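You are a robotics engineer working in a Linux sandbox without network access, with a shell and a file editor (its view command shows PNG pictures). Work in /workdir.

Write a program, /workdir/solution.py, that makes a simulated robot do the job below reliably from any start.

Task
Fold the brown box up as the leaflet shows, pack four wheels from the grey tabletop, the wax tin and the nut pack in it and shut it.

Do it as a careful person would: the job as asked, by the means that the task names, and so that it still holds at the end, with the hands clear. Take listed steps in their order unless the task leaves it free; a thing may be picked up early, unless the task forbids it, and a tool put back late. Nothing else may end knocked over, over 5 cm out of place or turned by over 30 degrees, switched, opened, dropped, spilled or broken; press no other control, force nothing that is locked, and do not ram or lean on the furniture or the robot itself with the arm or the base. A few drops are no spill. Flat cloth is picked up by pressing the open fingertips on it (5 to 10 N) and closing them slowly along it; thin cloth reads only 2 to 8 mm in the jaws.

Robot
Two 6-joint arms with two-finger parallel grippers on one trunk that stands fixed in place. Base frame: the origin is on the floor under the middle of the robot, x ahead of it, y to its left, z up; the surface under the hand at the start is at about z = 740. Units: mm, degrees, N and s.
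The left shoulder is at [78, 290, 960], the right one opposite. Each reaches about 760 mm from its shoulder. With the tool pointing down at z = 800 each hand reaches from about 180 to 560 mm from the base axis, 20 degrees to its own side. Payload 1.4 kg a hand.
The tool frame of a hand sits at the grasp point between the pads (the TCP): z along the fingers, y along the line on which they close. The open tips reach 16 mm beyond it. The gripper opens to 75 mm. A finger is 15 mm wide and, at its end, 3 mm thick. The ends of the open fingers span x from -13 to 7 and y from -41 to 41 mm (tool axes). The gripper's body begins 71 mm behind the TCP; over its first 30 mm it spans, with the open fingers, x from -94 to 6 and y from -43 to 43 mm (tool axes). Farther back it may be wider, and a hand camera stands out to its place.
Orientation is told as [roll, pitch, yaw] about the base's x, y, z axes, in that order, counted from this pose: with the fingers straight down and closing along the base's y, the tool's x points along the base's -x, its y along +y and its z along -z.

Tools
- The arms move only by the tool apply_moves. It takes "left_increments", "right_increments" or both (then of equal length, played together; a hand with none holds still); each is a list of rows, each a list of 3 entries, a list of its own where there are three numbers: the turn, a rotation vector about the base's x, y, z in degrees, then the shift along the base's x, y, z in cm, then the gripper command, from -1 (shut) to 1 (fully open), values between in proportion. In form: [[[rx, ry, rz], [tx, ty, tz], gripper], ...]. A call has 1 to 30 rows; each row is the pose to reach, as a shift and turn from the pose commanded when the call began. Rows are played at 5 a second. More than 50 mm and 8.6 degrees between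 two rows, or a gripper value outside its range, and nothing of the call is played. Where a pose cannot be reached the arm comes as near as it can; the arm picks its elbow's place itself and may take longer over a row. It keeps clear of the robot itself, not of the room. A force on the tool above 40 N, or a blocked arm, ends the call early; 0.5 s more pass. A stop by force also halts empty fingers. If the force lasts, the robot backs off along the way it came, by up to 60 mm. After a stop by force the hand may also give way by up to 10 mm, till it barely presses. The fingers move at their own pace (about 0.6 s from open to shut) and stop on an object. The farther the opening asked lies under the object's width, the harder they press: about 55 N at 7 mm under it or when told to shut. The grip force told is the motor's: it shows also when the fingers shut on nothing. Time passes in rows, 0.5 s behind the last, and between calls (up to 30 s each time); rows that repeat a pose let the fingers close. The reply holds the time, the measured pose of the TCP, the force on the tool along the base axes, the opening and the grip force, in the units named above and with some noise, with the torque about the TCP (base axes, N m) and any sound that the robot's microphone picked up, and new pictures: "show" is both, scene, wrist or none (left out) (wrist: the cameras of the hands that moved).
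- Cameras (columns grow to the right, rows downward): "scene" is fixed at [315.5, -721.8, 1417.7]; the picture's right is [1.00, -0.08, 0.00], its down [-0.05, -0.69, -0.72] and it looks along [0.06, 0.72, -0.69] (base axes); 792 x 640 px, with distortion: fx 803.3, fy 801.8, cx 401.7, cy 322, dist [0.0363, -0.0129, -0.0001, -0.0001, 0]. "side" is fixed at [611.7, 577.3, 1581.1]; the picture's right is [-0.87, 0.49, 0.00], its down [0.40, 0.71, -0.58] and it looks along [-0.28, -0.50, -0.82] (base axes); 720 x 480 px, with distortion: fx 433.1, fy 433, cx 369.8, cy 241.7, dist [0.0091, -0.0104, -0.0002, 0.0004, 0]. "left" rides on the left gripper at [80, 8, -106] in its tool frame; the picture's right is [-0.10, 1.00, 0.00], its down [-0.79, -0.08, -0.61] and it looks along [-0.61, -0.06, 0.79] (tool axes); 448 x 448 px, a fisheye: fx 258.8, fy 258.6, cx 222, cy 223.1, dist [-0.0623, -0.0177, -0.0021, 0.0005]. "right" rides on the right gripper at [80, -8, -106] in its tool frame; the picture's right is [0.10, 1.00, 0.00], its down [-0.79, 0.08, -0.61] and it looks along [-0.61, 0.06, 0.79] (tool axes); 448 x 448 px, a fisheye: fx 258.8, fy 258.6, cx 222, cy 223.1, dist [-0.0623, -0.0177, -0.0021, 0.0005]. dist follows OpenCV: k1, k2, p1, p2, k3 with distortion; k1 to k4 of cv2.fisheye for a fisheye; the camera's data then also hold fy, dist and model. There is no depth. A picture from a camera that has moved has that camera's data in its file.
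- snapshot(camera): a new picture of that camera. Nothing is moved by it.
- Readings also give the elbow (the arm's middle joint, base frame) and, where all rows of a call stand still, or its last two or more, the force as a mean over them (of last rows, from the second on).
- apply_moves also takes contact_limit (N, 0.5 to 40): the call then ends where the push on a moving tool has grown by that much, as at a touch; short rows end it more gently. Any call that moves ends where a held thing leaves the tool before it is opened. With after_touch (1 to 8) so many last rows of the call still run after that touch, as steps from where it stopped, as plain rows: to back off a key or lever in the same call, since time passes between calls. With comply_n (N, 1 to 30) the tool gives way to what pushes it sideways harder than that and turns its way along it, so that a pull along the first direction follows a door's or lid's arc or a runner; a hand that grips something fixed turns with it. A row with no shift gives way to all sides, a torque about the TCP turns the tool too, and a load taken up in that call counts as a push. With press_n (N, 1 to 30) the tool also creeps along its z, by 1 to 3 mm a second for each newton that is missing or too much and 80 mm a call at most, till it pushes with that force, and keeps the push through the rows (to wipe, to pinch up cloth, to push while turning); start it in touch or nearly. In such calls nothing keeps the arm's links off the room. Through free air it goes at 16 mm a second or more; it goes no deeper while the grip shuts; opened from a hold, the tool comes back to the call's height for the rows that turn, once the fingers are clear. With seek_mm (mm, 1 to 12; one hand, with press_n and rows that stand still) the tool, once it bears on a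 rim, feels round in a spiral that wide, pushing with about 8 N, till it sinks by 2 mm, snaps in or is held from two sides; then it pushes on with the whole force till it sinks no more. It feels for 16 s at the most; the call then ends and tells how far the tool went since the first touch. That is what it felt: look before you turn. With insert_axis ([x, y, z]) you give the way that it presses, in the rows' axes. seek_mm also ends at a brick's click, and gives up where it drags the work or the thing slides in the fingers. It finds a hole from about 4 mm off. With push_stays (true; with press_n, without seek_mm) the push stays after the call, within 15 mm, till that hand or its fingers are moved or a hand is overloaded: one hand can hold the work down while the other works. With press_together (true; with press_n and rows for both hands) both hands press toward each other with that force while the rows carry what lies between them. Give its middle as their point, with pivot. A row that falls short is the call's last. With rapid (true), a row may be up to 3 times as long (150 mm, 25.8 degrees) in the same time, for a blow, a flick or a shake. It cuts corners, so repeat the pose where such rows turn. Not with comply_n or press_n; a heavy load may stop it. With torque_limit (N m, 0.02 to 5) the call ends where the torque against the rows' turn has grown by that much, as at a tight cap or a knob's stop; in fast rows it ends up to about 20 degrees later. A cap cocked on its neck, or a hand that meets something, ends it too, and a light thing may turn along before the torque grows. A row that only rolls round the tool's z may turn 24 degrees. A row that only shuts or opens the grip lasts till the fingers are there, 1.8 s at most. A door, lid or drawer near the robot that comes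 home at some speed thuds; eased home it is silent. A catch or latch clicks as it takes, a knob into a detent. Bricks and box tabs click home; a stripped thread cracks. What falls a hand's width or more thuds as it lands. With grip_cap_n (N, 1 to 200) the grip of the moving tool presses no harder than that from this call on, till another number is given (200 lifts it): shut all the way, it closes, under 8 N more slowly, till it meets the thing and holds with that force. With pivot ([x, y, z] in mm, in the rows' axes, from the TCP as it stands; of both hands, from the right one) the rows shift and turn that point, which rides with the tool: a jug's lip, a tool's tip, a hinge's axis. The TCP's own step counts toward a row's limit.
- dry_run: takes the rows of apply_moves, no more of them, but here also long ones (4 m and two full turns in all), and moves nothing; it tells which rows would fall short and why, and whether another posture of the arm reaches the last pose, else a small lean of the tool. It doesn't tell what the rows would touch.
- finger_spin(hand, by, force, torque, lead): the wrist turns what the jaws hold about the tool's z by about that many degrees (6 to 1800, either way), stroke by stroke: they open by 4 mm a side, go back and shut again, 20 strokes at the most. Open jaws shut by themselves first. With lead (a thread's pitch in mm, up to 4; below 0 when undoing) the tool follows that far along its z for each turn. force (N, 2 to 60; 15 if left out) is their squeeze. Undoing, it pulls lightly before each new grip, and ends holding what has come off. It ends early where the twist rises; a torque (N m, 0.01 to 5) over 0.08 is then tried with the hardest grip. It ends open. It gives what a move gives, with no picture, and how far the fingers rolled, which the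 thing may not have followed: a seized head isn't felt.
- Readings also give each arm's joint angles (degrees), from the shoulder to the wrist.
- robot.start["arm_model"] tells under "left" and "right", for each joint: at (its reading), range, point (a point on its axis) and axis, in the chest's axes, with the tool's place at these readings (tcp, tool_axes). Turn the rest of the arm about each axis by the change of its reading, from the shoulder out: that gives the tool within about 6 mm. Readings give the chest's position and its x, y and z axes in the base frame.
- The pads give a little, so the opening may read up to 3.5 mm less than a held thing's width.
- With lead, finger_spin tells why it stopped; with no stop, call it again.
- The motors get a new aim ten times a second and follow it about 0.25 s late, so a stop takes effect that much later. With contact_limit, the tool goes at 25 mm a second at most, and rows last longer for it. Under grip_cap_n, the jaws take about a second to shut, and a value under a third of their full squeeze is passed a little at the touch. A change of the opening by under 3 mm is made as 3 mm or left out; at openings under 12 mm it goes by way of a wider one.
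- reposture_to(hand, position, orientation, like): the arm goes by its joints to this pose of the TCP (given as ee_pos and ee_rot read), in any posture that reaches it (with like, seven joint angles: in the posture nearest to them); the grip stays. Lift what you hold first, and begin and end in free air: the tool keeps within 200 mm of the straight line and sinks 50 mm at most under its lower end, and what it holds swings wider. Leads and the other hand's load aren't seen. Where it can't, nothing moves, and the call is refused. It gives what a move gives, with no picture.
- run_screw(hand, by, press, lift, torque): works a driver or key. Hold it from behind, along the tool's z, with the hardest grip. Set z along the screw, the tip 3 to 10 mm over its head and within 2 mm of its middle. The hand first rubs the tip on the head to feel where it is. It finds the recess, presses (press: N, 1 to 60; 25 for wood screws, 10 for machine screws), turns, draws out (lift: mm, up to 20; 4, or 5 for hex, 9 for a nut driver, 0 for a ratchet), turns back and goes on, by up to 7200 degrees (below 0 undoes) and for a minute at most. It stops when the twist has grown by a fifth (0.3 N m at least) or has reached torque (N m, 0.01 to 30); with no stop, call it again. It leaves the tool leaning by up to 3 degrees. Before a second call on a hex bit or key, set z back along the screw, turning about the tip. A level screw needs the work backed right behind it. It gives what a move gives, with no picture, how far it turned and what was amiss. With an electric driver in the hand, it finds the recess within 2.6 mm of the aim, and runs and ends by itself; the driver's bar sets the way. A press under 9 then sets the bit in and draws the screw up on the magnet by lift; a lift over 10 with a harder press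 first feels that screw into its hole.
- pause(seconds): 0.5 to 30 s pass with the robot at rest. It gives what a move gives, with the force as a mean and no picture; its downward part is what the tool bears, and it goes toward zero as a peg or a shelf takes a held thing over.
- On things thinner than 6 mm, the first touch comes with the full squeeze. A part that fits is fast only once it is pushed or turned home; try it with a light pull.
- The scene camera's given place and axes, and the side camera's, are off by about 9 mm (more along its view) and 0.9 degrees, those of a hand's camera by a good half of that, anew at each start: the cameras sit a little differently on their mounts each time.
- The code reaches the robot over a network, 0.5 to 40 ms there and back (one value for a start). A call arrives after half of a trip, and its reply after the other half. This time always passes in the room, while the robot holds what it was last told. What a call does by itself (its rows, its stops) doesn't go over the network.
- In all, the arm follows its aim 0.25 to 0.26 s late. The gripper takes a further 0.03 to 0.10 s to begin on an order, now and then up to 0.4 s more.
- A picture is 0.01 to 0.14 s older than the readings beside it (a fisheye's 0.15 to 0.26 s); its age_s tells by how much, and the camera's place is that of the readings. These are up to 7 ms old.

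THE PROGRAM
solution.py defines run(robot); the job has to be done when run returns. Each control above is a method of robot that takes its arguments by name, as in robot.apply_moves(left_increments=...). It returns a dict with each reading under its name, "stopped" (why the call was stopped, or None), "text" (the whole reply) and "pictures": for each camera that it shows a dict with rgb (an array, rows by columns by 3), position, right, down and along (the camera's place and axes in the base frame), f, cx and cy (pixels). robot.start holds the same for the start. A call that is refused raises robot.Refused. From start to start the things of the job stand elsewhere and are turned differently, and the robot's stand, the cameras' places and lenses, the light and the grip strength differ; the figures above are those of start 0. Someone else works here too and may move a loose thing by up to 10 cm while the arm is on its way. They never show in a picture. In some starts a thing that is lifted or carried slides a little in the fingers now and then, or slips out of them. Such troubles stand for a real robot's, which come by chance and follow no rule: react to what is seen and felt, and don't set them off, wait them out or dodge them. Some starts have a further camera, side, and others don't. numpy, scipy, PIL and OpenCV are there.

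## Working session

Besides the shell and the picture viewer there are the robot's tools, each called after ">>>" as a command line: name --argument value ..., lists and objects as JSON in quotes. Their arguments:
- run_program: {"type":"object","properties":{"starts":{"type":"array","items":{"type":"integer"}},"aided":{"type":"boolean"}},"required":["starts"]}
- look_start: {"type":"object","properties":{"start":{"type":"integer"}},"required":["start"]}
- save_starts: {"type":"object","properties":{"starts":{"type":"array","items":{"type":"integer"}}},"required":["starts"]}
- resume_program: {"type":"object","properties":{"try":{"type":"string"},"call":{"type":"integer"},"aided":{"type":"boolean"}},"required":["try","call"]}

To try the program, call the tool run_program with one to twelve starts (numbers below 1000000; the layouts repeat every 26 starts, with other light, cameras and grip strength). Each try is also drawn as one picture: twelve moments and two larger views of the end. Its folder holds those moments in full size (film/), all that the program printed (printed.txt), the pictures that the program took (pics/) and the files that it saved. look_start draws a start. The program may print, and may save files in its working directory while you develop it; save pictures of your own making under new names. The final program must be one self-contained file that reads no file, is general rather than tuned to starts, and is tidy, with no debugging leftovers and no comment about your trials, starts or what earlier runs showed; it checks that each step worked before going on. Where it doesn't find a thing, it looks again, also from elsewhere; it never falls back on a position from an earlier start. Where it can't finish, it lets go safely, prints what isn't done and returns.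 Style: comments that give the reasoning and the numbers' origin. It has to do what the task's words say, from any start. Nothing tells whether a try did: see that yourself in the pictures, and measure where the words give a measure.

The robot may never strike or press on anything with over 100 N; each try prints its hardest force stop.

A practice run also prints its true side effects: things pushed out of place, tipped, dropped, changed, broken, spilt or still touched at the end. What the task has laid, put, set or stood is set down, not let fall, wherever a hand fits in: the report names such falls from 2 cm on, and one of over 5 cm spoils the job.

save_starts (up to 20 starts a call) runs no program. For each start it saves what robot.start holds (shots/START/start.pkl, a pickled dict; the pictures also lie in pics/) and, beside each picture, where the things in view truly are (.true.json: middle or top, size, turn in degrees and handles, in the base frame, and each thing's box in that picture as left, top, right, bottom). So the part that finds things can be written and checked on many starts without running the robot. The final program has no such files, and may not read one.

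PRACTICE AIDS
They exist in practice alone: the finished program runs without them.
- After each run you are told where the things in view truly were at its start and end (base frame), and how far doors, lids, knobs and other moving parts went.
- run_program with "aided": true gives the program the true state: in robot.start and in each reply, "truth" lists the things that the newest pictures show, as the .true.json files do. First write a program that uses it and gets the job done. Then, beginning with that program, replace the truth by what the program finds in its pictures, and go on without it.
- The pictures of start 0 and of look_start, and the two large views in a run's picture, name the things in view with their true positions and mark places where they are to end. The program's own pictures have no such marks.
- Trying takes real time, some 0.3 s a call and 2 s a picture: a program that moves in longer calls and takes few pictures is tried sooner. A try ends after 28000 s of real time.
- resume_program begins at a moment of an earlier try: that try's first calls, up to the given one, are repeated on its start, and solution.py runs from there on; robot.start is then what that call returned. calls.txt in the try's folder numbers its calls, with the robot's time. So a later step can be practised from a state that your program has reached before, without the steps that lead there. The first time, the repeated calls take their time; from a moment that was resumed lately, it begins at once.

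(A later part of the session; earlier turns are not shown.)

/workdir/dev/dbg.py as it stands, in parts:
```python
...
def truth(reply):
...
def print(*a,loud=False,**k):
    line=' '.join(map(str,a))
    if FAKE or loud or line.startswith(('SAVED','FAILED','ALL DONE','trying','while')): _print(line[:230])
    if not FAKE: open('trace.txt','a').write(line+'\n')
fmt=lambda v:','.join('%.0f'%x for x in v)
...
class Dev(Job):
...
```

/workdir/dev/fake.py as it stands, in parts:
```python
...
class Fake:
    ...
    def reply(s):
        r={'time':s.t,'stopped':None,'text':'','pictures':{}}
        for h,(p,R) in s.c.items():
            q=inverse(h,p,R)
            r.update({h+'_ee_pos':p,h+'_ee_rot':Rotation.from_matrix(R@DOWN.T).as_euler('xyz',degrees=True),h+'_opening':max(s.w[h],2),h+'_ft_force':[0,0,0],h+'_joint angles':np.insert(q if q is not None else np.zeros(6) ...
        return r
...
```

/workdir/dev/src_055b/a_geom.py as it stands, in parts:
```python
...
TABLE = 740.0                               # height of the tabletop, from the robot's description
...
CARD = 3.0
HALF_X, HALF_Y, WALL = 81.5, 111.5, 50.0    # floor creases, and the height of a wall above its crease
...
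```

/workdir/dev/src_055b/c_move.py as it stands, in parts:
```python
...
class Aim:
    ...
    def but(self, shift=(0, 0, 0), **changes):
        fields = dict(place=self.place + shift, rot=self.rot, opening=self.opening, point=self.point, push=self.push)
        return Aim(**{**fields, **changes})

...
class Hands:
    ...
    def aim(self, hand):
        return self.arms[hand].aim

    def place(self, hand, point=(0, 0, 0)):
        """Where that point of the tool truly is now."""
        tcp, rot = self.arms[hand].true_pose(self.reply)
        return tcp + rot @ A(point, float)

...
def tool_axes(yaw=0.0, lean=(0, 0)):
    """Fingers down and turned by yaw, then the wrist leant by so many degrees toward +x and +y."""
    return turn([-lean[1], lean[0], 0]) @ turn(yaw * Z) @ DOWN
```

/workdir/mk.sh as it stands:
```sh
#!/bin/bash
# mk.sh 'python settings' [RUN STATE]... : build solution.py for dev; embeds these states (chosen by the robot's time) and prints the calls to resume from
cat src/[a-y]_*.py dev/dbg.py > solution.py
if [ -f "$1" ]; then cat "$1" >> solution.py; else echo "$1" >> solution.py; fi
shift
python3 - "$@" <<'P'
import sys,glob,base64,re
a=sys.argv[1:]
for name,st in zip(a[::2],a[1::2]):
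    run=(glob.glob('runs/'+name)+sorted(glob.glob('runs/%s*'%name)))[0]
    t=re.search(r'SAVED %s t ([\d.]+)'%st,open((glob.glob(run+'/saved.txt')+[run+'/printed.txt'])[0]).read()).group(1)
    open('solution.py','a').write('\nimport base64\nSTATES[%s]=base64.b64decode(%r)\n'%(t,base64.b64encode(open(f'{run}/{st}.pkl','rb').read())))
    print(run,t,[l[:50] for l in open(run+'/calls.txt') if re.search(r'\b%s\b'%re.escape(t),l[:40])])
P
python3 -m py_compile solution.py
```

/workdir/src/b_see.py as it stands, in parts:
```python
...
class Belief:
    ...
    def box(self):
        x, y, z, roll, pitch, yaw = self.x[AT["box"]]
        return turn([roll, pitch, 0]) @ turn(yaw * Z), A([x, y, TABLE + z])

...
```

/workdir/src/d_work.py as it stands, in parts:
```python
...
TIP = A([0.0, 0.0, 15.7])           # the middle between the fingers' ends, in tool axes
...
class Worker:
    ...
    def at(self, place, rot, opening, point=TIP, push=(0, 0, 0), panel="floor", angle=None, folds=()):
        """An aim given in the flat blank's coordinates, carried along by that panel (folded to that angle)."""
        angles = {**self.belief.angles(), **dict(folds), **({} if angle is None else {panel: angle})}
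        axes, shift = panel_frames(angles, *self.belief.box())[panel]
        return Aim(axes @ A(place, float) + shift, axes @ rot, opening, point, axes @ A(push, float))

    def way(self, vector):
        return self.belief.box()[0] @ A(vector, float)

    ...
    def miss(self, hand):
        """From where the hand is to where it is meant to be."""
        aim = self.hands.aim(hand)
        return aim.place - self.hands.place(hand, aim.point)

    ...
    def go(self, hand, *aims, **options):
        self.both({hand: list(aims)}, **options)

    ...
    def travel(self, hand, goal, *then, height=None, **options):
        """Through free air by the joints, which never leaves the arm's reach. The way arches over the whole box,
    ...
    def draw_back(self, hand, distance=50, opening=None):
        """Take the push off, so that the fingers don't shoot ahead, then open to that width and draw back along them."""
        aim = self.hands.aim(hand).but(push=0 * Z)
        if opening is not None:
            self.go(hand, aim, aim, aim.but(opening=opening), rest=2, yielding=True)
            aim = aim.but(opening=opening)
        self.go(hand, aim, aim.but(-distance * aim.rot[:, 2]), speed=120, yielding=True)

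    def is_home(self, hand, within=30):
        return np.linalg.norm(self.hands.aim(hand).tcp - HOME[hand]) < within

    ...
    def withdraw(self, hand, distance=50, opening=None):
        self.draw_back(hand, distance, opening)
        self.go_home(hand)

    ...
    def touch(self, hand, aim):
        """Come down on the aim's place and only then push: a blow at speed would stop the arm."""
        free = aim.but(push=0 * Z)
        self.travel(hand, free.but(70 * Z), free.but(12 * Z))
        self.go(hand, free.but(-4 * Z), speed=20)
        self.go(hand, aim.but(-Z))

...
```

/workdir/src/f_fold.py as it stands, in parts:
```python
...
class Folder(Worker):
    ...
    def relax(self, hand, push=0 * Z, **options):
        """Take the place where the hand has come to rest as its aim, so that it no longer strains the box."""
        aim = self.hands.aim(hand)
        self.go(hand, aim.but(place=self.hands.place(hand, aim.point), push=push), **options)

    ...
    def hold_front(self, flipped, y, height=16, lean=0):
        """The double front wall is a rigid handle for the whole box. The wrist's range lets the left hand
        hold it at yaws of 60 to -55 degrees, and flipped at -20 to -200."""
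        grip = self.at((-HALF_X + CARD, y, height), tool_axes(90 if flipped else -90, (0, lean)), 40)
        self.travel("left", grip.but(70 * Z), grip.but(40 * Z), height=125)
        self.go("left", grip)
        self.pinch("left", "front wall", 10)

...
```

>>> resume_program --try "059_start45" --call 245 --aided true

```text
start 45: the program ran to its end; ended at 636 s after 92 calls; force stops 1, the hardest at 40 N; side effects: none; picture: runs/061_start45/film.png
truly, at the start (base frame, mm): brown box middle [355.0, 39.0, 741.0], turned -84.0 degrees; wheel middle [410.0, 240.0, 754.0], turned -90.0 degrees; brown box inside top [357.0, 40.0, 743.0], turned -84.0 degrees; wheel middle [515.0, 245.0, 754.0], turned -56.0 degrees; wheel middle [451.0, 399.0, 754.0], turned -44.0 degrees; wheel middle [323.0, 308.0, 754.0], turned -81.0 degrees; wax tin middle [368.0, -288.0, 753.0], turned 16.0 degrees; nut pack middle [428.0, -179.0, 751.0], turned 158.0 degrees; brown box right front ear middle [263.0, -108.0, 741.0], turned to -0.0 degrees (shut 90.0, open 0.0); brown box front wall middle [249.0, 28.0, 741.0], turned to -0.0 degrees (shut 90.0, open 0.0); brown box wall top middle [222.0, 25.0, 741.0], turned to -0.0 degrees (shut 90.0, open 0.0); brown box right side middle [370.0, -96.0, 741.0], turned to 0.0 degrees (shut 90.0, open 0.0); brown box inner wall middle [194.0, 22.0, 741.0], turned to -0.0 degrees (shut 90.0, open 0.0); brown box right back ear middle [475.0, -84.0, 741.0], turned to 0.0 degrees (shut 90.0, open 0.0); brown box back wall middle [460.0, 51.0, 741.0], turned to -0.0 degrees (shut 90.0, open 0.0); brown box left front ear middle [233.0, 163.0, 741.0], turned to -0.0 degrees (shut 90.0, open 0.0)
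truly, at the end (base frame, mm): brown box middle [448.0, -67.0, 742.0], turned -142.0 degrees; wheel middle [410.0, 240.0, 754.0], turned -90.0 degrees; brown box inside top [450.0, -68.0, 743.0], turned -142.0 degrees; wheel middle [515.0, 245.0, 754.0], turned -56.0 degrees; wheel middle [451.0, 399.0, 754.0], turned -44.0 degrees; wheel middle [323.0, 308.0, 754.0], turned -81.0 degrees; wax tin middle [374.0, -406.0, 753.0], turned -5.0 degrees; nut pack middle [452.0, -462.0, 751.0], turned -115.0 degrees; brown box wall top middle [400.0, -5.0, 791.0], turned to 77.7 degrees (shut 90.0, open 0.0); brown box inner wall middle [402.0, -8.0, 768.0], turned to 101.2 degrees (shut 90.0, open 0.0); brown box front wall middle [398.0, -3.0, 766.0], turned to 89.6 degrees (shut 90.0, open 0.0); brown box left front ear middle [465.0, 46.0, 767.0], turned to 89.6 degrees (shut 90.0, open 0.0); brown box left side middle [536.0, 2.0, 766.0], turned to 88.8 degrees (shut 90.0, open 0.0); brown box right side middle [361.0, -136.0, 766.0], turned to 88.8 degrees (shut 90.0, open 0.0); brown box back wall middle [514.0, -150.0, 742.0], turned to -0.0 degrees (shut 90.0, open 0.0); brown box left back ear middle [602.0, -80.0, 766.0], turned to -0.9 degrees (shut 90.0, open 0.0)
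truly, parts that move: brown box right front ear turns from 90 (shut) to 0 (open) degrees: -0 at the start, -0 to -0 on the way, -0 at the end; brown box front wall turns from 90 (shut) to 0 (open) degrees: -0 at the start, -0 to 90.5 on the way, 89.6 at the end; brown box wall top turns from 90 (shut) to 0 (open) degrees: -0 at the start, -0 to 81.7 on the way, 77.7 at the end; brown box right side turns from 90 (shut) to 0 (open) degrees: 0 at the start, 0 to 88.9 on the way, 88.8 at the end; brown box inner wall turns from 90 (shut) to 0 (open) degrees: -0 at the start, -0 to 105.9 on the way, 101.2 at the end; brown box right back ear turns from 90 (shut) to 0 (open) degrees: 0 at the start, -2.6 to 0 on the way, -2.6 at the end; brown box back wall turns from 90 (shut) to 0 (open) degrees: -0 at the start, -0 to -0 on the way, -0 at the end; brown box left front ear turns from 90 (shut) to 0 (open) degrees: -0 at the start, -0 to 90 on the way, 89.6 at the end
n: after 80.3/98.8
n: after 79.2/99.8
n: after 78.3/100.7
B8: slid 78.3/102.0 dz 17 Fz 24 after 77.4/101.6
B14: slid 77.3/103.0 dz 7 Fz 25 after 76.4/102.5
n: after 75.5/103.4
n: after 74.9/104.0
n: after 74.3/104.5
A: pressed 76.9/102.0 d 2,4,4 Fz 22 after 77.0/102.0
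A: pressed 79.8/99.2 d 1,4,4 Fz 22 after 79.9/99.1
n: after 78.7/100.3
B11: slid 78.9/101.4 dz 16 Fz 22 after 77.7/101.2
```

```bash
cd /workdir && cat > dev/e60.py <<'P'
Dev.trace=0
def run(robot):
    STATE=pickle.loads(STATES[min(STATES,key=lambda t:abs(t-robot.start['time']))])
    d=Dev(robot,STATE); out=[]
    def T():
        d.go('left',d.h.aim('left'),show='both',yielding=True); t=truth(d.h.reply); return '%.1f/%.1f'%(t.get('wall top',-1),t.get('inner wall',-1))
    d.hold_front(False,25,lean=24); print('held',T(),loud=True)
    top=d.at((-HALF_X+CARD,-90,WALL+CARD),tool_axes(0,(0,-10)),0,TIP-3*X,-30*Z)
    d.touch('right',top); print('right',T(),loud=True)
    held=d.h.aim('left'); d.draw_back('left',55,30); print('open',T(),loud=True)
    t=held.but(d.way([2,0,0])); t=t.but(place=t.place+(TABLE+WALL+CARD-t.place[2])/-t.rot[2,2]*-t.rot[:,2],point=TIP+6.7*X)
    t=t.but(place=t.place+6.7*t.rot[:,0]*[1,1,0])
    d.go('left',t.but(14*Z)); d.go('left',t.but(-3*Z),speed=20); d.go('left',t.but(push=-28*Z),rest=15,yielding=True)
    print('both',T(),fmt(d.miss('left')@d.b.box()[0]),d.h.reply['left_ft_force'],d.h.reply['right_ft_force'],loud=True)
    d.withdraw('left',40); d.withdraw('right',30); s=''
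    for k in range(9):
        grip=d.at((-HALF_X+CARD,25,16 if k<7 else 33),tool_axes(-90,(0,0)),40)
        if d.is_home('left'): d.travel('left',grip.but(70*Z),grip.but(40*Z),height=125); s+=T()
        d.go('left',grip)
        d.go('left',grip.but(opening=0),rest=6,yielding=True,grip_cap_n=30)
        d.relax('left'); d.draw_back('left',45,35); s+=' '+T()
    print(s,loud=True)
P
./mk.sh dev/e60.py 059_start45 s8
```

```text
runs/059_start45 499.4 ['245 499.4 s pause\n']
```

>>> resume_program --try "059_start45" --call 245 --aided true

```text
start 45: the program ran to its end; ended at 638 s after 76 calls; force stops 0; side effects: none; picture: runs/062_start45/film.png
truly, at the start (base frame, mm): brown box middle [355.0, 39.0, 741.0], turned -84.0 degrees; wheel middle [410.0, 240.0, 754.0], turned -90.0 degrees; brown box inside top [357.0, 40.0, 743.0], turned -84.0 degrees; wheel middle [515.0, 245.0, 754.0], turned -56.0 degrees; wheel middle [451.0, 399.0, 754.0], turned -44.0 degrees; wheel middle [323.0, 308.0, 754.0], turned -81.0 degrees; wax tin middle [368.0, -288.0, 753.0], turned 16.0 degrees; nut pack middle [428.0, -179.0, 751.0], turned 158.0 degrees; brown box right front ear middle [263.0, -108.0, 741.0], turned to -0.0 degrees (shut 90.0, open 0.0); brown box front wall middle [249.0, 28.0, 741.0], turned to -0.0 degrees (shut 90.0, open 0.0); brown box wall top middle [222.0, 25.0, 741.0], turned to -0.0 degrees (shut 90.0, open 0.0); brown box right side middle [370.0, -96.0, 741.0], turned to 0.0 degrees (shut 90.0, open 0.0); brown box inner wall middle [194.0, 22.0, 741.0], turned to -0.0 degrees (shut 90.0, open 0.0); brown box right back ear middle [475.0, -84.0, 741.0], turned to 0.0 degrees (shut 90.0, open 0.0);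 brown box back wall middle [460.0, 51.0, 741.0], turned to -0.0 degrees (shut 90.0, open 0.0); brown box left front ear middle [233.0, 163.0, 741.0], turned to -0.0 degrees (shut 90.0, open 0.0)
truly, at the end (base frame, mm): brown box middle [450.0, -68.0, 741.0], turned -142.0 degrees; wheel middle [410.0, 240.0, 754.0], turned -90.0 degrees; brown box inside top [451.0, -70.0, 743.0], turned -142.0 degrees; wheel middle [515.0, 245.0, 754.0], turned -56.0 degrees; wheel middle [451.0, 399.0, 754.0], turned -44.0 degrees; wheel middle [323.0, 308.0, 754.0], turned -81.0 degrees; wax tin middle [374.0, -406.0, 753.0], turned -5.0 degrees; nut pack middle [452.0, -462.0, 751.0], turned -115.0 degrees; brown box wall top middle [401.0, -7.0, 791.0], turned to 80.3 degrees (shut 90.0, open 0.0); brown box inner wall middle [404.0, -10.0, 768.0], turned to 98.8 degrees (shut 90.0, open 0.0); brown box front wall middle [399.0, -4.0, 766.0], turned to 89.5 degrees (shut 90.0, open 0.0); brown box left front ear middle [466.0, 44.0, 766.0], turned to 89.6 degrees (shut 90.0, open 0.0); brown box left side middle [538.0, 1.0, 766.0], turned to 89.3 degrees (shut 90.0, open 0.0); brown box right side middle [363.0, -138.0, 766.0], turned to 89.3 degrees (shut 90.0, open 0.0); brown box back wall middle [516.0, -152.0, 741.0], turned to 0.0 degrees (shut 90.0, open 0.0); brown box left back ear middle [604.0, -82.0, 766.0], turned to -0.9 degrees (shut 90.0, open 0.0)
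truly, parts that move: brown box right front ear turns from 90 (shut) to 0 (open) degrees: -0 at the start, -0 to -0 on the way, -0 at the end; brown box front wall turns from 90 (shut) to 0 (open) degrees: -0 at the start, -0 to 90.5 on the way, 89.5 at the end; brown box wall top turns from 90 (shut) to 0 (open) degrees: -0 at the start, -0 to 90.5 on the way, 80.3 at the end; brown box right side turns from 90 (shut) to 0 (open) degrees: 0 at the start, 0 to 89.3 on the way, 89.3 at the end; brown box inner wall turns from 90 (shut) to 0 (open) degrees: -0 at the start, -0 to 99.3 on the way, 98.8 at the end; brown box right back ear turns from 90 (shut) to 0 (open) degrees: 0 at the start, -2.6 to 0 on the way, -2.5 at the end; brown box back wall turns from 90 (shut) to 0 (open) degrees: -0 at the start, -0.2 to -0 on the way, 0 at the end; brown box left front ear turns from 90 (shut) to 0 (open) degrees: -0 at the start, -0 to 90.5 on the way, 89.6 at the end
held 81.7/98.9
right 81.6/98.9
open 82.9/96.2
both 90.5/88.7 0,-0,7 [-1.4, 0.7, 24.1] [-0.5, -0.4, 24.1]
90.5/88.6 89.1/90.0 87.7/91.4 86.5/92.6 85.4/93.8 84.2/94.9 83.0/96.1 82.1/96.9 81.0/98.0 80.3/98.8
```

```bash
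cd /workdir && ls && wc src/*.py && cat mk.sh
```

```text
__pycache__
dev
mk.sh
pics
runs
shots
solution.py
src
start0
  221  1292  9405 src/a_geom.py
  495  3531 26947 src/b_see.py
  161   936  8534 src/c_move.py
  195  1259 10460 src/d_work.py
  210  1458 11954 src/e_pack.py
  463  3009 25544 src/f_fold.py
   57   354  3121 src/g_job.py
 1802 11839 95965 total
#!/bin/bash
# mk.sh 'python settings' [RUN STATE]... : build solution.py for dev; embeds these states (chosen by the robot's time) and prints the calls to resume from
cat src/[a-y]_*.py dev/dbg.py > solution.py
if [ -f "$1" ]; then cat "$1" >> solution.py; else echo "$1" >> solution.py; fi
shift
python3 - "$@" <<'P'
import sys,glob,base64,re
a=sys.argv[1:]
for name,st in zip(a[::2],a[1::2]):
    run=(glob.glob('runs/'+name)+sorted(glob.glob('runs/%s*'%name)))[0]
    t=re.search(r'SAVED %s t ([\d.]+)'%st,open((glob.glob(run+'/saved.txt')+[run+'/printed.txt'])[0]).read()).group(1)
    open('solution.py','a').write('\nimport base64\nSTATES[%s]=base64.b64decode(%r)\n'%(t,base64.b64encode(open(f'{run}/{st}.pkl','rb').read())))
    print(run,t,[l[:50] for l in open(run+'/calls.txt') if re.search(r'\b%s\b'%re.escape(t),l[:40])])
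P
python3 -m py_compile solution.py
```

```bash
cd /workdir && cat src/a_geom.py src/c_move.py
```

```text
import copy
from typing import NamedTuple

import cv2
import numpy as np
from scipy.ndimage import map_coordinates
from scipy.spatial.distance import cdist
from scipy.spatial.transform import Rotation

A = np.array
X, Y, Z = np.eye(3)
TABLE = 740.0                               # height of the tabletop, from the robot's description
SIGN = {"left": 1, "right": -1}             # the side of the base's y on which each arm stands
OTHER = {"left": "right", "right": "left"}
DOWN = np.diag([-1.0, 1.0, -1.0])           # tool axes at roll = pitch = yaw = 0


class Unfinished(Exception):
    """A step could not be done; the text says which."""


# ---------------------------------------------------------------- geometry (mm, degrees)

def turn(vector):
    return cv2.Rodrigues(np.radians(A(vector, float)))[0]


def turn_vector(matrix):
    return np.degrees(cv2.Rodrigues(np.ascontiguousarray(matrix))[0].ravel())


def unit(vectors):
    vectors = A(vectors, float)
    return vectors / (np.linalg.norm(vectors, axis=-1, keepdims=True) + 1e-12)


def sin(angle):
    return np.sin(np.radians(angle))


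def cos(angle):
    return np.cos(np.radians(angle))


def rows_dot(a, b):
    return (a * b).sum(-1)


# ---------------------------------------------------------------- the arm
# Link sizes and ranges are those of robot.start["arm_model"], without its joint that never moves.

JOINT_RANGE = A([[-148, 173], [-88, 118], [2, 175], [-88, 88], [2, 178], [-118, 118]], float)
JOINT_STIFFNESS = A([80, 80, 80, 10, 10, 10], float)        # N m / rad, measured by leaning on the table
JOINT_LAG = A([0.17, 0.70, 0.42, 0.28, 0.35, 0.33])         # degrees by which friction stops a joint short
WRIST_TO_TCP = A([44.0, 0.0, 166.3])


def forward(hand, q):
    """TCP, tool axes, and a point and the axis of each joint."""
    s = SIGN[hand]
    points = A([[60, 0, 960], [80, 0, 960], [80, 0, 1224], [325, 0, 1284], [325, 0, 1210], [325, 0, 1210]]) + 300 * s * Y
    axes = A([-s * Z, Y, Y, Y, s * X, s * Z])
    tcp = points[5] + DOWN @ WRIST_TO_TCP
    rot, shift = np.eye(3), np.zeros(3)
    for i, angle in enumerate(q - A([0, 0, 90, 90, 90, 0])):
        points[i], axes[i] = rot @ points[i] + shift, rot @ axes[i]
        step = turn(axes[i] * angle)
        rot, shift = step @ rot, step @ (shift - points[i]) + points[i]
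    return rot @ tcp + shift, rot @ DOWN, points, axes


def inverse(hand, tcp, rot):
    """Joint angles (elbow up) for a tool pose, or None beyond the arm's length."""
    s = SIGN[hand]
    wrist = tcp - rot @ WRIST_TO_TCP - [60, 300 * s, 960]
    heading = np.arctan2(wrist[1], wrist[0])
    outward = A([np.cos(heading), np.sin(heading), 0])
    across = np.cross(Z, outward)
    along = rot[:, 2]
    pitch = np.arctan2(-along[2], along @ outward)
    link = np.cos(pitch) * outward - np.sin(pitch) * Z
    r, h = (wrist - 74 * link) @ outward - 20, (wrist - 74 * link)[2]
    upper, fore, span = 264.0, np.hypot(245, 60), np.hypot(r, h)
    if not 30 < span < upper + fore:
        return None
    rise = np.arctan2(h, r) + np.arccos((upper ** 2 + span ** 2 - fore ** 2) / (2 * upper * span))
    slope = np.arctan2(h - upper * np.sin(rise), r - upper * np.cos(rise)) - np.arctan2(60, 245)
    unrolled = np.cross(across, link)
    roll = np.arctan2(np.cross(unrolled, rot[:, 0]) @ along, unrolled @ rot[:, 0])
    sideways = np.arcsin(np.clip(along @ across, -1, 1))
    return np.degrees([-s * heading, np.pi / 2 - rise, rise - slope, pitch + slope, np.pi / 2 + s * sideways, -s * roll])


def joint_margin(q):
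    return -99.0 if q is None else min((q - JOINT_RANGE[:, 0]).min(), (JOINT_RANGE[:, 1] - q).min())


def read_pose(reply, hand):
    roll, pitch, yaw = reply[hand + "_ee_rot"]
    return A(reply[hand + "_ee_pos"], float), turn(yaw * Z) @ turn(pitch * Y) @ turn(roll * X) @ DOWN


def read_joints(reply, hand):
    return np.delete(A(reply[hand + "_joint angles"], float), 2)


# ---------------------------------------------------------------- the blank
# Box frame: origin under the middle of the floor panel, x toward the lid, y to the left, z up.
# The outlines were measured on pictures of the flat blank. Creases lie at half the card's thickness.

CARD = 3.0
HALF_X, HALF_Y, WALL = 81.5, 111.5, 50.0    # floor creases, and the height of a wall above its crease


class Panel:
    def __init__(self, parent, pivot, axis, outline):
        self.parent, self.pivot, self.axis = parent, A([*pivot, CARD / 2]), A(axis, float)
        corners = A(outline, float)
        if cv2.contourArea(corners.astype(np.float32), oriented=True) < 0:
            corners = corners[::-1]
        edges = unit(np.roll(corners, -1, 0) - corners)
        self.corners = corners
        self.normals = np.stack([edges[:, 1], -edges[:, 0]], 1)
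        self.limits = rows_dot(self.normals, corners)


def make_panels():
    def mirrored(half):
        return half + [(x, -y) for x, y in half[::-1]]

    panels = {
        "floor": Panel(None, (0, 0), Z, mirrored([(-81.5, 111.5), (81.5, 111.5)])),
        "front wall": Panel("floor", (-81.5, 0), Y, mirrored([(-131.5, 111.5), (-81.5, 111.5)])),
        "wall top": Panel("front wall", (-131.5, 0), Y, mirrored([(-138, 108.7), (-131.5, 109)])),
        "inner wall": Panel("wall top", (-138, 0), Y, mirrored([(-185.8, 105), (-138, 108.7)])),
        "back wall": Panel("floor", (81.5, 0), -Y, mirrored([(81.5, 111.5), (131.3, 111.5)])),
        "lid": Panel("back wall", (131.3, 0), -Y, mirrored([(131.3, 108.3), (285, 108.3)])),
        "lid flap": Panel("lid", (285, 0), -Y, mirrored([(285, 103.2), (325.3, 91)])),
    }
    for side, s in SIGN.items():
        wall = side + " side"
        for name, parent, pivot, axis, outline in (
            (wall, "floor", (0, 111.5), s * X, [(-78.5, 111.5), (-78.5, 161), (78.5, 161), (78.5, 111.5)]),
            (side + " front ear", wall, (-78.5, 0), Y, [(-78.5, 114.3), (-139, 114.3), (-139, 149), (-119, 159), (-78.5, 159)]),
            (side + " back ear", wall, (78.5, 0), -Y, [(78.5, 114.3), (134.2, 114.3), (134.2, 149), (114.2, 159), (78.5, 159)]),
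            (side + " lid wing", "lid", (0, 107), s * X,
             [(137.5, 108.3), (144, 122.5), (153, 132), (181, 148.3), (262, 148.3), (277.5, 108.3)]),
        ):
            panels[name] = Panel(parent, A(pivot) * [1, s], axis, A(outline) * [1, s])
    return panels


PANELS = make_panels()
NAMES = list(PANELS)
CREASES = NAMES[1:]                         # each panel but the floor hangs on one crease, named after it


def panel_frames(angles, rot=np.eye(3), origin=np.zeros(3)):
    """For each panel the rotation and shift that take its place in the flat blank to its folded place."""
    frames = {"floor": (rot, origin)}
    for name in CREASES:
        panel = PANELS[name]
        rot, shift = frames[panel.parent]
        fold = turn(panel.axis * angles.get(name, 0.0))
        frames[name] = (rot @ fold, rot @ (panel.pivot - fold @ panel.pivot) + shift)
    return frames


def moved_by():
    """[panel, crease]: whether folding that crease moves that panel."""
    table = np.zeros((len(NAMES), len(CREASES)), bool)
    for i, name in enumerate(NAMES):
        while name != "floor":
            table[i, CREASES.index(name)] = True
            name = PANELS[name].parent
    return table


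def outline_samples(spacing=6):
    """Rows of panel number, x, y and outward normal along all outlines, clear of the corners."""
    samples = []
    for i, panel in enumerate(PANELS.values()):
        for a, b, normal in zip(panel.corners, np.roll(panel.corners, -1, 0), panel.normals):
            length = np.linalg.norm(b - a) - 4
            count = int(round(length / spacing))
            samples += [[i, *(a + unit(b - a) * (2 + length * (k + 0.5) / count)), *normal] for k in range(count)]
    return A(samples)


def cut_edges(samples):
    """Which samples lie on a cut edge; beyond the others the card goes on across a crease."""
    beyond, cut = samples[:, 1:3] + samples[:, 3:5], np.ones(len(samples), bool)
    for name in CREASES:
        for own, other in ((name, PANELS[name].parent), (PANELS[name].parent, name)):
            cut &= (samples[:, 0] != NAMES.index(own)) | (beyond @ PANELS[other].normals.T > PANELS[other].limits).any(1)
    return cut


MOVED_BY = moved_by()
OUTLINE = outline_samples()
IS_CUT = cut_edges(OUTLINE)


def rim_points(frames):
    """Points along the edges of all panels."""
    return np.vstack([np.insert(OUTLINE[OUTLINE[:, 0] == i, 1:3], 2, CARD / 2, axis=1) @ frames[name][0].T + frames[name][1]
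                      for i, name in enumerate(NAMES)])


def first_hit(frames, eye, points):
    """The panel that the ray from the eye through each point meets first (-1: none), and how far behind the point."""
    nearest, which = np.full(len(points), np.inf), np.full(len(points), -1)
    for i, (name, panel) in enumerate(PANELS.items()):
        rot, shift = frames[name]
        start, rays = (eye - shift) @ rot, (points - eye) @ rot
        for face in (0, CARD):
            reach = (face - start[2]) / np.where(np.abs(rays[:, 2]) < 1e-9, 1e-9, rays[:, 2])
            spot = start[:2] + rays[:, :2] * reach[:, None]
            hit = (reach > 0) & (reach < nearest) & (spot @ panel.normals.T <= panel.limits + 0.3).all(1)
            nearest[hit], which[hit] = reach[hit], i
    return which, (nearest - 1) * np.linalg.norm(points - eye, axis=1)


# ---------------------------------------------------------------- moving the hands

class Aim:
    """Where a hand is truly to be: a point of the tool at a place, pushing with a force (N) there."""

    def __init__(self, place, rot, opening, point=(0, 0, 0), push=(0, 0, 0)):
        self.place, self.rot, self.opening = A(place, float), rot, opening
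        self.point, self.push = A(point, float), A(push, float)

    @property
    def tcp(self):
        return self.place - self.rot @ self.point

    @property
    def balls(self):
        balls = hand_spheres(self.opening)
        return np.c_[balls[:, :3] @ self.rot.T + self.tcp, balls[:, 3]]

    @property
    def lowest(self):
        return (self.balls[:, 2] - self.balls[:, 3]).min()

    def but(self, shift=(0, 0, 0), **changes):
        fields = dict(place=self.place + shift, rot=self.rot, opening=self.opening, point=self.point, push=self.push)
        return Aim(**{**fields, **changes})

    def turned(self, vector, centre):
        swing = turn(vector)
        return self.but(place=centre + swing @ (self.place - centre), rot=swing @ self.rot)

    def toward(self, goal, share):
        start = self.tcp + self.rot @ goal.point
        return Aim(start + share * (goal.place - start), turn(share * turn_vector(goal.rot @ self.rot.T)) @ self.rot,
                   self.opening + share * (goal.opening - self.opening), goal.point, self.push + share * (goal.push - self.push))


class Arm:
    """Turns true aims into commands: undoes the reading error, and leads by friction and by the push wanted."""

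    def __init__(self, hand, belief, reply):
        self.hand, self.belief = hand, belief
        self.restart(reply, reply[hand + "_opening"])

    def restart(self, reply, opening):
        """At the start and after a stop the robot's command is where the arm stands."""
        self.command = read_pose(reply, self.hand)
        self.joints, self.lead = read_joints(reply, self.hand), np.zeros(6)
        self.aim = Aim(*self.true_pose(reply), opening)

    def true_pose(self, reply):
        joints = inverse(self.hand, *read_pose(reply, self.hand))
        joints = read_joints(reply, self.hand) if joints is None else joints
        return forward(self.hand, joints + self.belief.joint_error(self.hand))[:2]

    def joints_for(self, aim):
        joints = inverse(self.hand, aim.tcp, aim.rot)
        if joint_margin(joints) < -6:
            raise Unfinished(f"the {self.hand} hand does not reach {aim.tcp.round()}")
        return joints - self.belief.joint_error(self.hand)

    def force_for(self, miss):
        """The push that it takes to move the aim's point so much farther against the joints' give."""
        _, _, pivots, axes = forward(self.hand, self.joints)
        levers = np.cross(axes, self.aim.place - pivots)
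        return np.linalg.solve(levers.T @ (levers / JOINT_STIFFNESS[:, None]) / 1000, miss)

    def command_for(self, aim, joints):
        self.lead = np.clip(self.lead + 4 * (joints - self.joints), -JOINT_LAG, JOINT_LAG)
        self.joints, self.aim = joints, aim
        _, _, pivots, axes = forward(self.hand, joints + self.belief.joint_error(self.hand))
        torques = rows_dot(np.cross(aim.place - pivots, aim.push), axes) / 1000
        wanted = joints + self.lead + np.degrees(torques / JOINT_STIFFNESS)
        return *forward(self.hand, np.clip(wanted, JOINT_RANGE[:, 0], JOINT_RANGE[:, 1]))[:2], aim.opening


class Hands:
    def __init__(self, robot, belief):
        self.robot, self.belief, self.reply, self.trouble = robot, belief, robot.start, None
        self.arms = {hand: Arm(hand, belief, self.reply) for hand in SIGN}
        self.stopped, self.clicks = set(), 0

    def aim(self, hand):
        return self.arms[hand].aim

    def place(self, hand, point=(0, 0, 0)):
        """Where that point of the tool truly is now."""
        tcp, rot = self.arms[hand].true_pose(self.reply)
        return tcp + rot @ A(point, float)

    def move(self, paths, speed=60, rest=0, show="none", **options):
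        """Take each hand through its aims, in step, at up to speed mm/s. Returns whether nothing stopped them."""
        aims = {hand: [self.aim(hand)] for hand in paths}
        for k in range(max(map(len, paths.values()))):
            legs = {hand: (aims[hand][-1], path[min(k, len(path) - 1)]) for hand, path in paths.items()}
            count = int(np.ceil(max(self.rows_needed(*leg, speed) for leg in legs.values())))
            for hand, (start, goal) in legs.items():
                aims[hand] += [start.toward(goal, i / count) for i in range(1, count + 1)]
        joints = {hand: [self.arms[hand].joints_for(aim) for aim in aims[hand][1:]] for hand in paths}      # all must be in reach
        rows = {hand: list(map(self.arms[hand].command_for, aims[hand][1:], joints[hand])) for hand in paths}
        return self.play({hand: rows[hand] + rows[hand][-1:] * rest for hand in paths}, show, options)

    @staticmethod
    def rows_needed(start, goal, speed):
        return max(1, np.linalg.norm(goal.tcp - start.tcp) / (speed / 5), np.linalg.norm(goal.push - start.push) / 5,
                   np.linalg.norm(turn_vector(goal.rot @ start.rot.T)) / min(7, speed / 10), abs(goal.opening - start.opening) / 25)

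    def play(self, rows, show, options):
        """Send the rows, split so that no step passes 50 mm or 8.6 degrees and no call has over 30."""
        fine, last = {hand: [] for hand in rows}, {hand: self.arms[hand].command for hand in rows}
        for k in range(len(next(iter(rows.values())))):
            steps = {hand: (rows[hand][k][0] - last[hand][0], turn_vector(rows[hand][k][1] @ last[hand][1].T)) for hand in rows}
            parts = 1 + int(max(max(np.linalg.norm(shift) / 45, np.linalg.norm(swing) / 8) for shift, swing in steps.values()))
            for hand, (shift, swing) in steps.items():
                fine[hand] += [(last[hand][0] + shift * i / parts, turn(swing * i / parts) @ last[hand][1], rows[hand][k][2])
                               for i in range(1, parts + 1)]
                last[hand] = rows[hand][k]
        total = len(next(iter(fine.values())))
        for first in range(0, total, 30):
            call = {}
            for hand in fine:
                tcp, rot = self.arms[hand].command
                call[hand + "_increments"] = [[turn_vector(r @ rot.T).tolist(), ((p - tcp) / 10).tolist(), float(np.clip(w / 37.5 - 1, -1, 1))]
                                              for p, r, w in fine[hand][first:first + 30]]
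                self.arms[hand].command = fine[hand][first:first + 30][-1][:2]
            self.reply = self.robot.apply_moves(**call, show=show if first + 30 >= total else "none", **options)
            self.clicks += str(self.reply.get("heard")).count("click")
            short = [line for line in self.reply["text"].splitlines() if "out of reach" in line]
            self.trouble = self.reply["stopped"] or "; ".join(short)
            if self.trouble:
                self.stopped = set(SIGN)
                for hand, arm in self.arms.items():
                    arm.restart(self.reply, fine[hand][first][2] if hand in fine else arm.aim.opening)
                return False
        return True

    def restate(self, hand):
        """Rows count from the robot's command, which after a stop is known only roughly. A move by the joints,
        in free air and to where the hand is meant to be anyway, sets it exactly."""
        if hand in self.stopped:
            tcp, rot = self.arms[hand].command
            angles = Rotation.from_matrix(rot @ DOWN.T).as_euler("xyz", degrees=True)
            self.reply = self.robot.reposture_to(hand=hand, position=tcp.tolist(), orientation=angles.tolist(), like=self.reply[hand + "_joint angles"])
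            self.stopped.remove(hand)

    def look(self, names):
        """New views from these cameras, taken at rest."""
        views = []
        for name in names:
            if name not in self.reply["pictures"]:
                self.reply = {**self.reply, "pictures": {**self.reply["pictures"], **self.robot.snapshot(camera=name)["pictures"]}}
            if name in SIGN:
                self.belief.arm_has_moved(name, read_joints(self.reply, name))
            views.append(self.belief.view(name, self.reply))
        return views


def tool_axes(yaw=0.0, lean=(0, 0)):
    """Fingers down and turned by yaw, then the wrist leant by so many degrees toward +x and +y."""
    return turn([-lean[1], lean[0], 0]) @ turn(yaw * Z) @ DOWN
```

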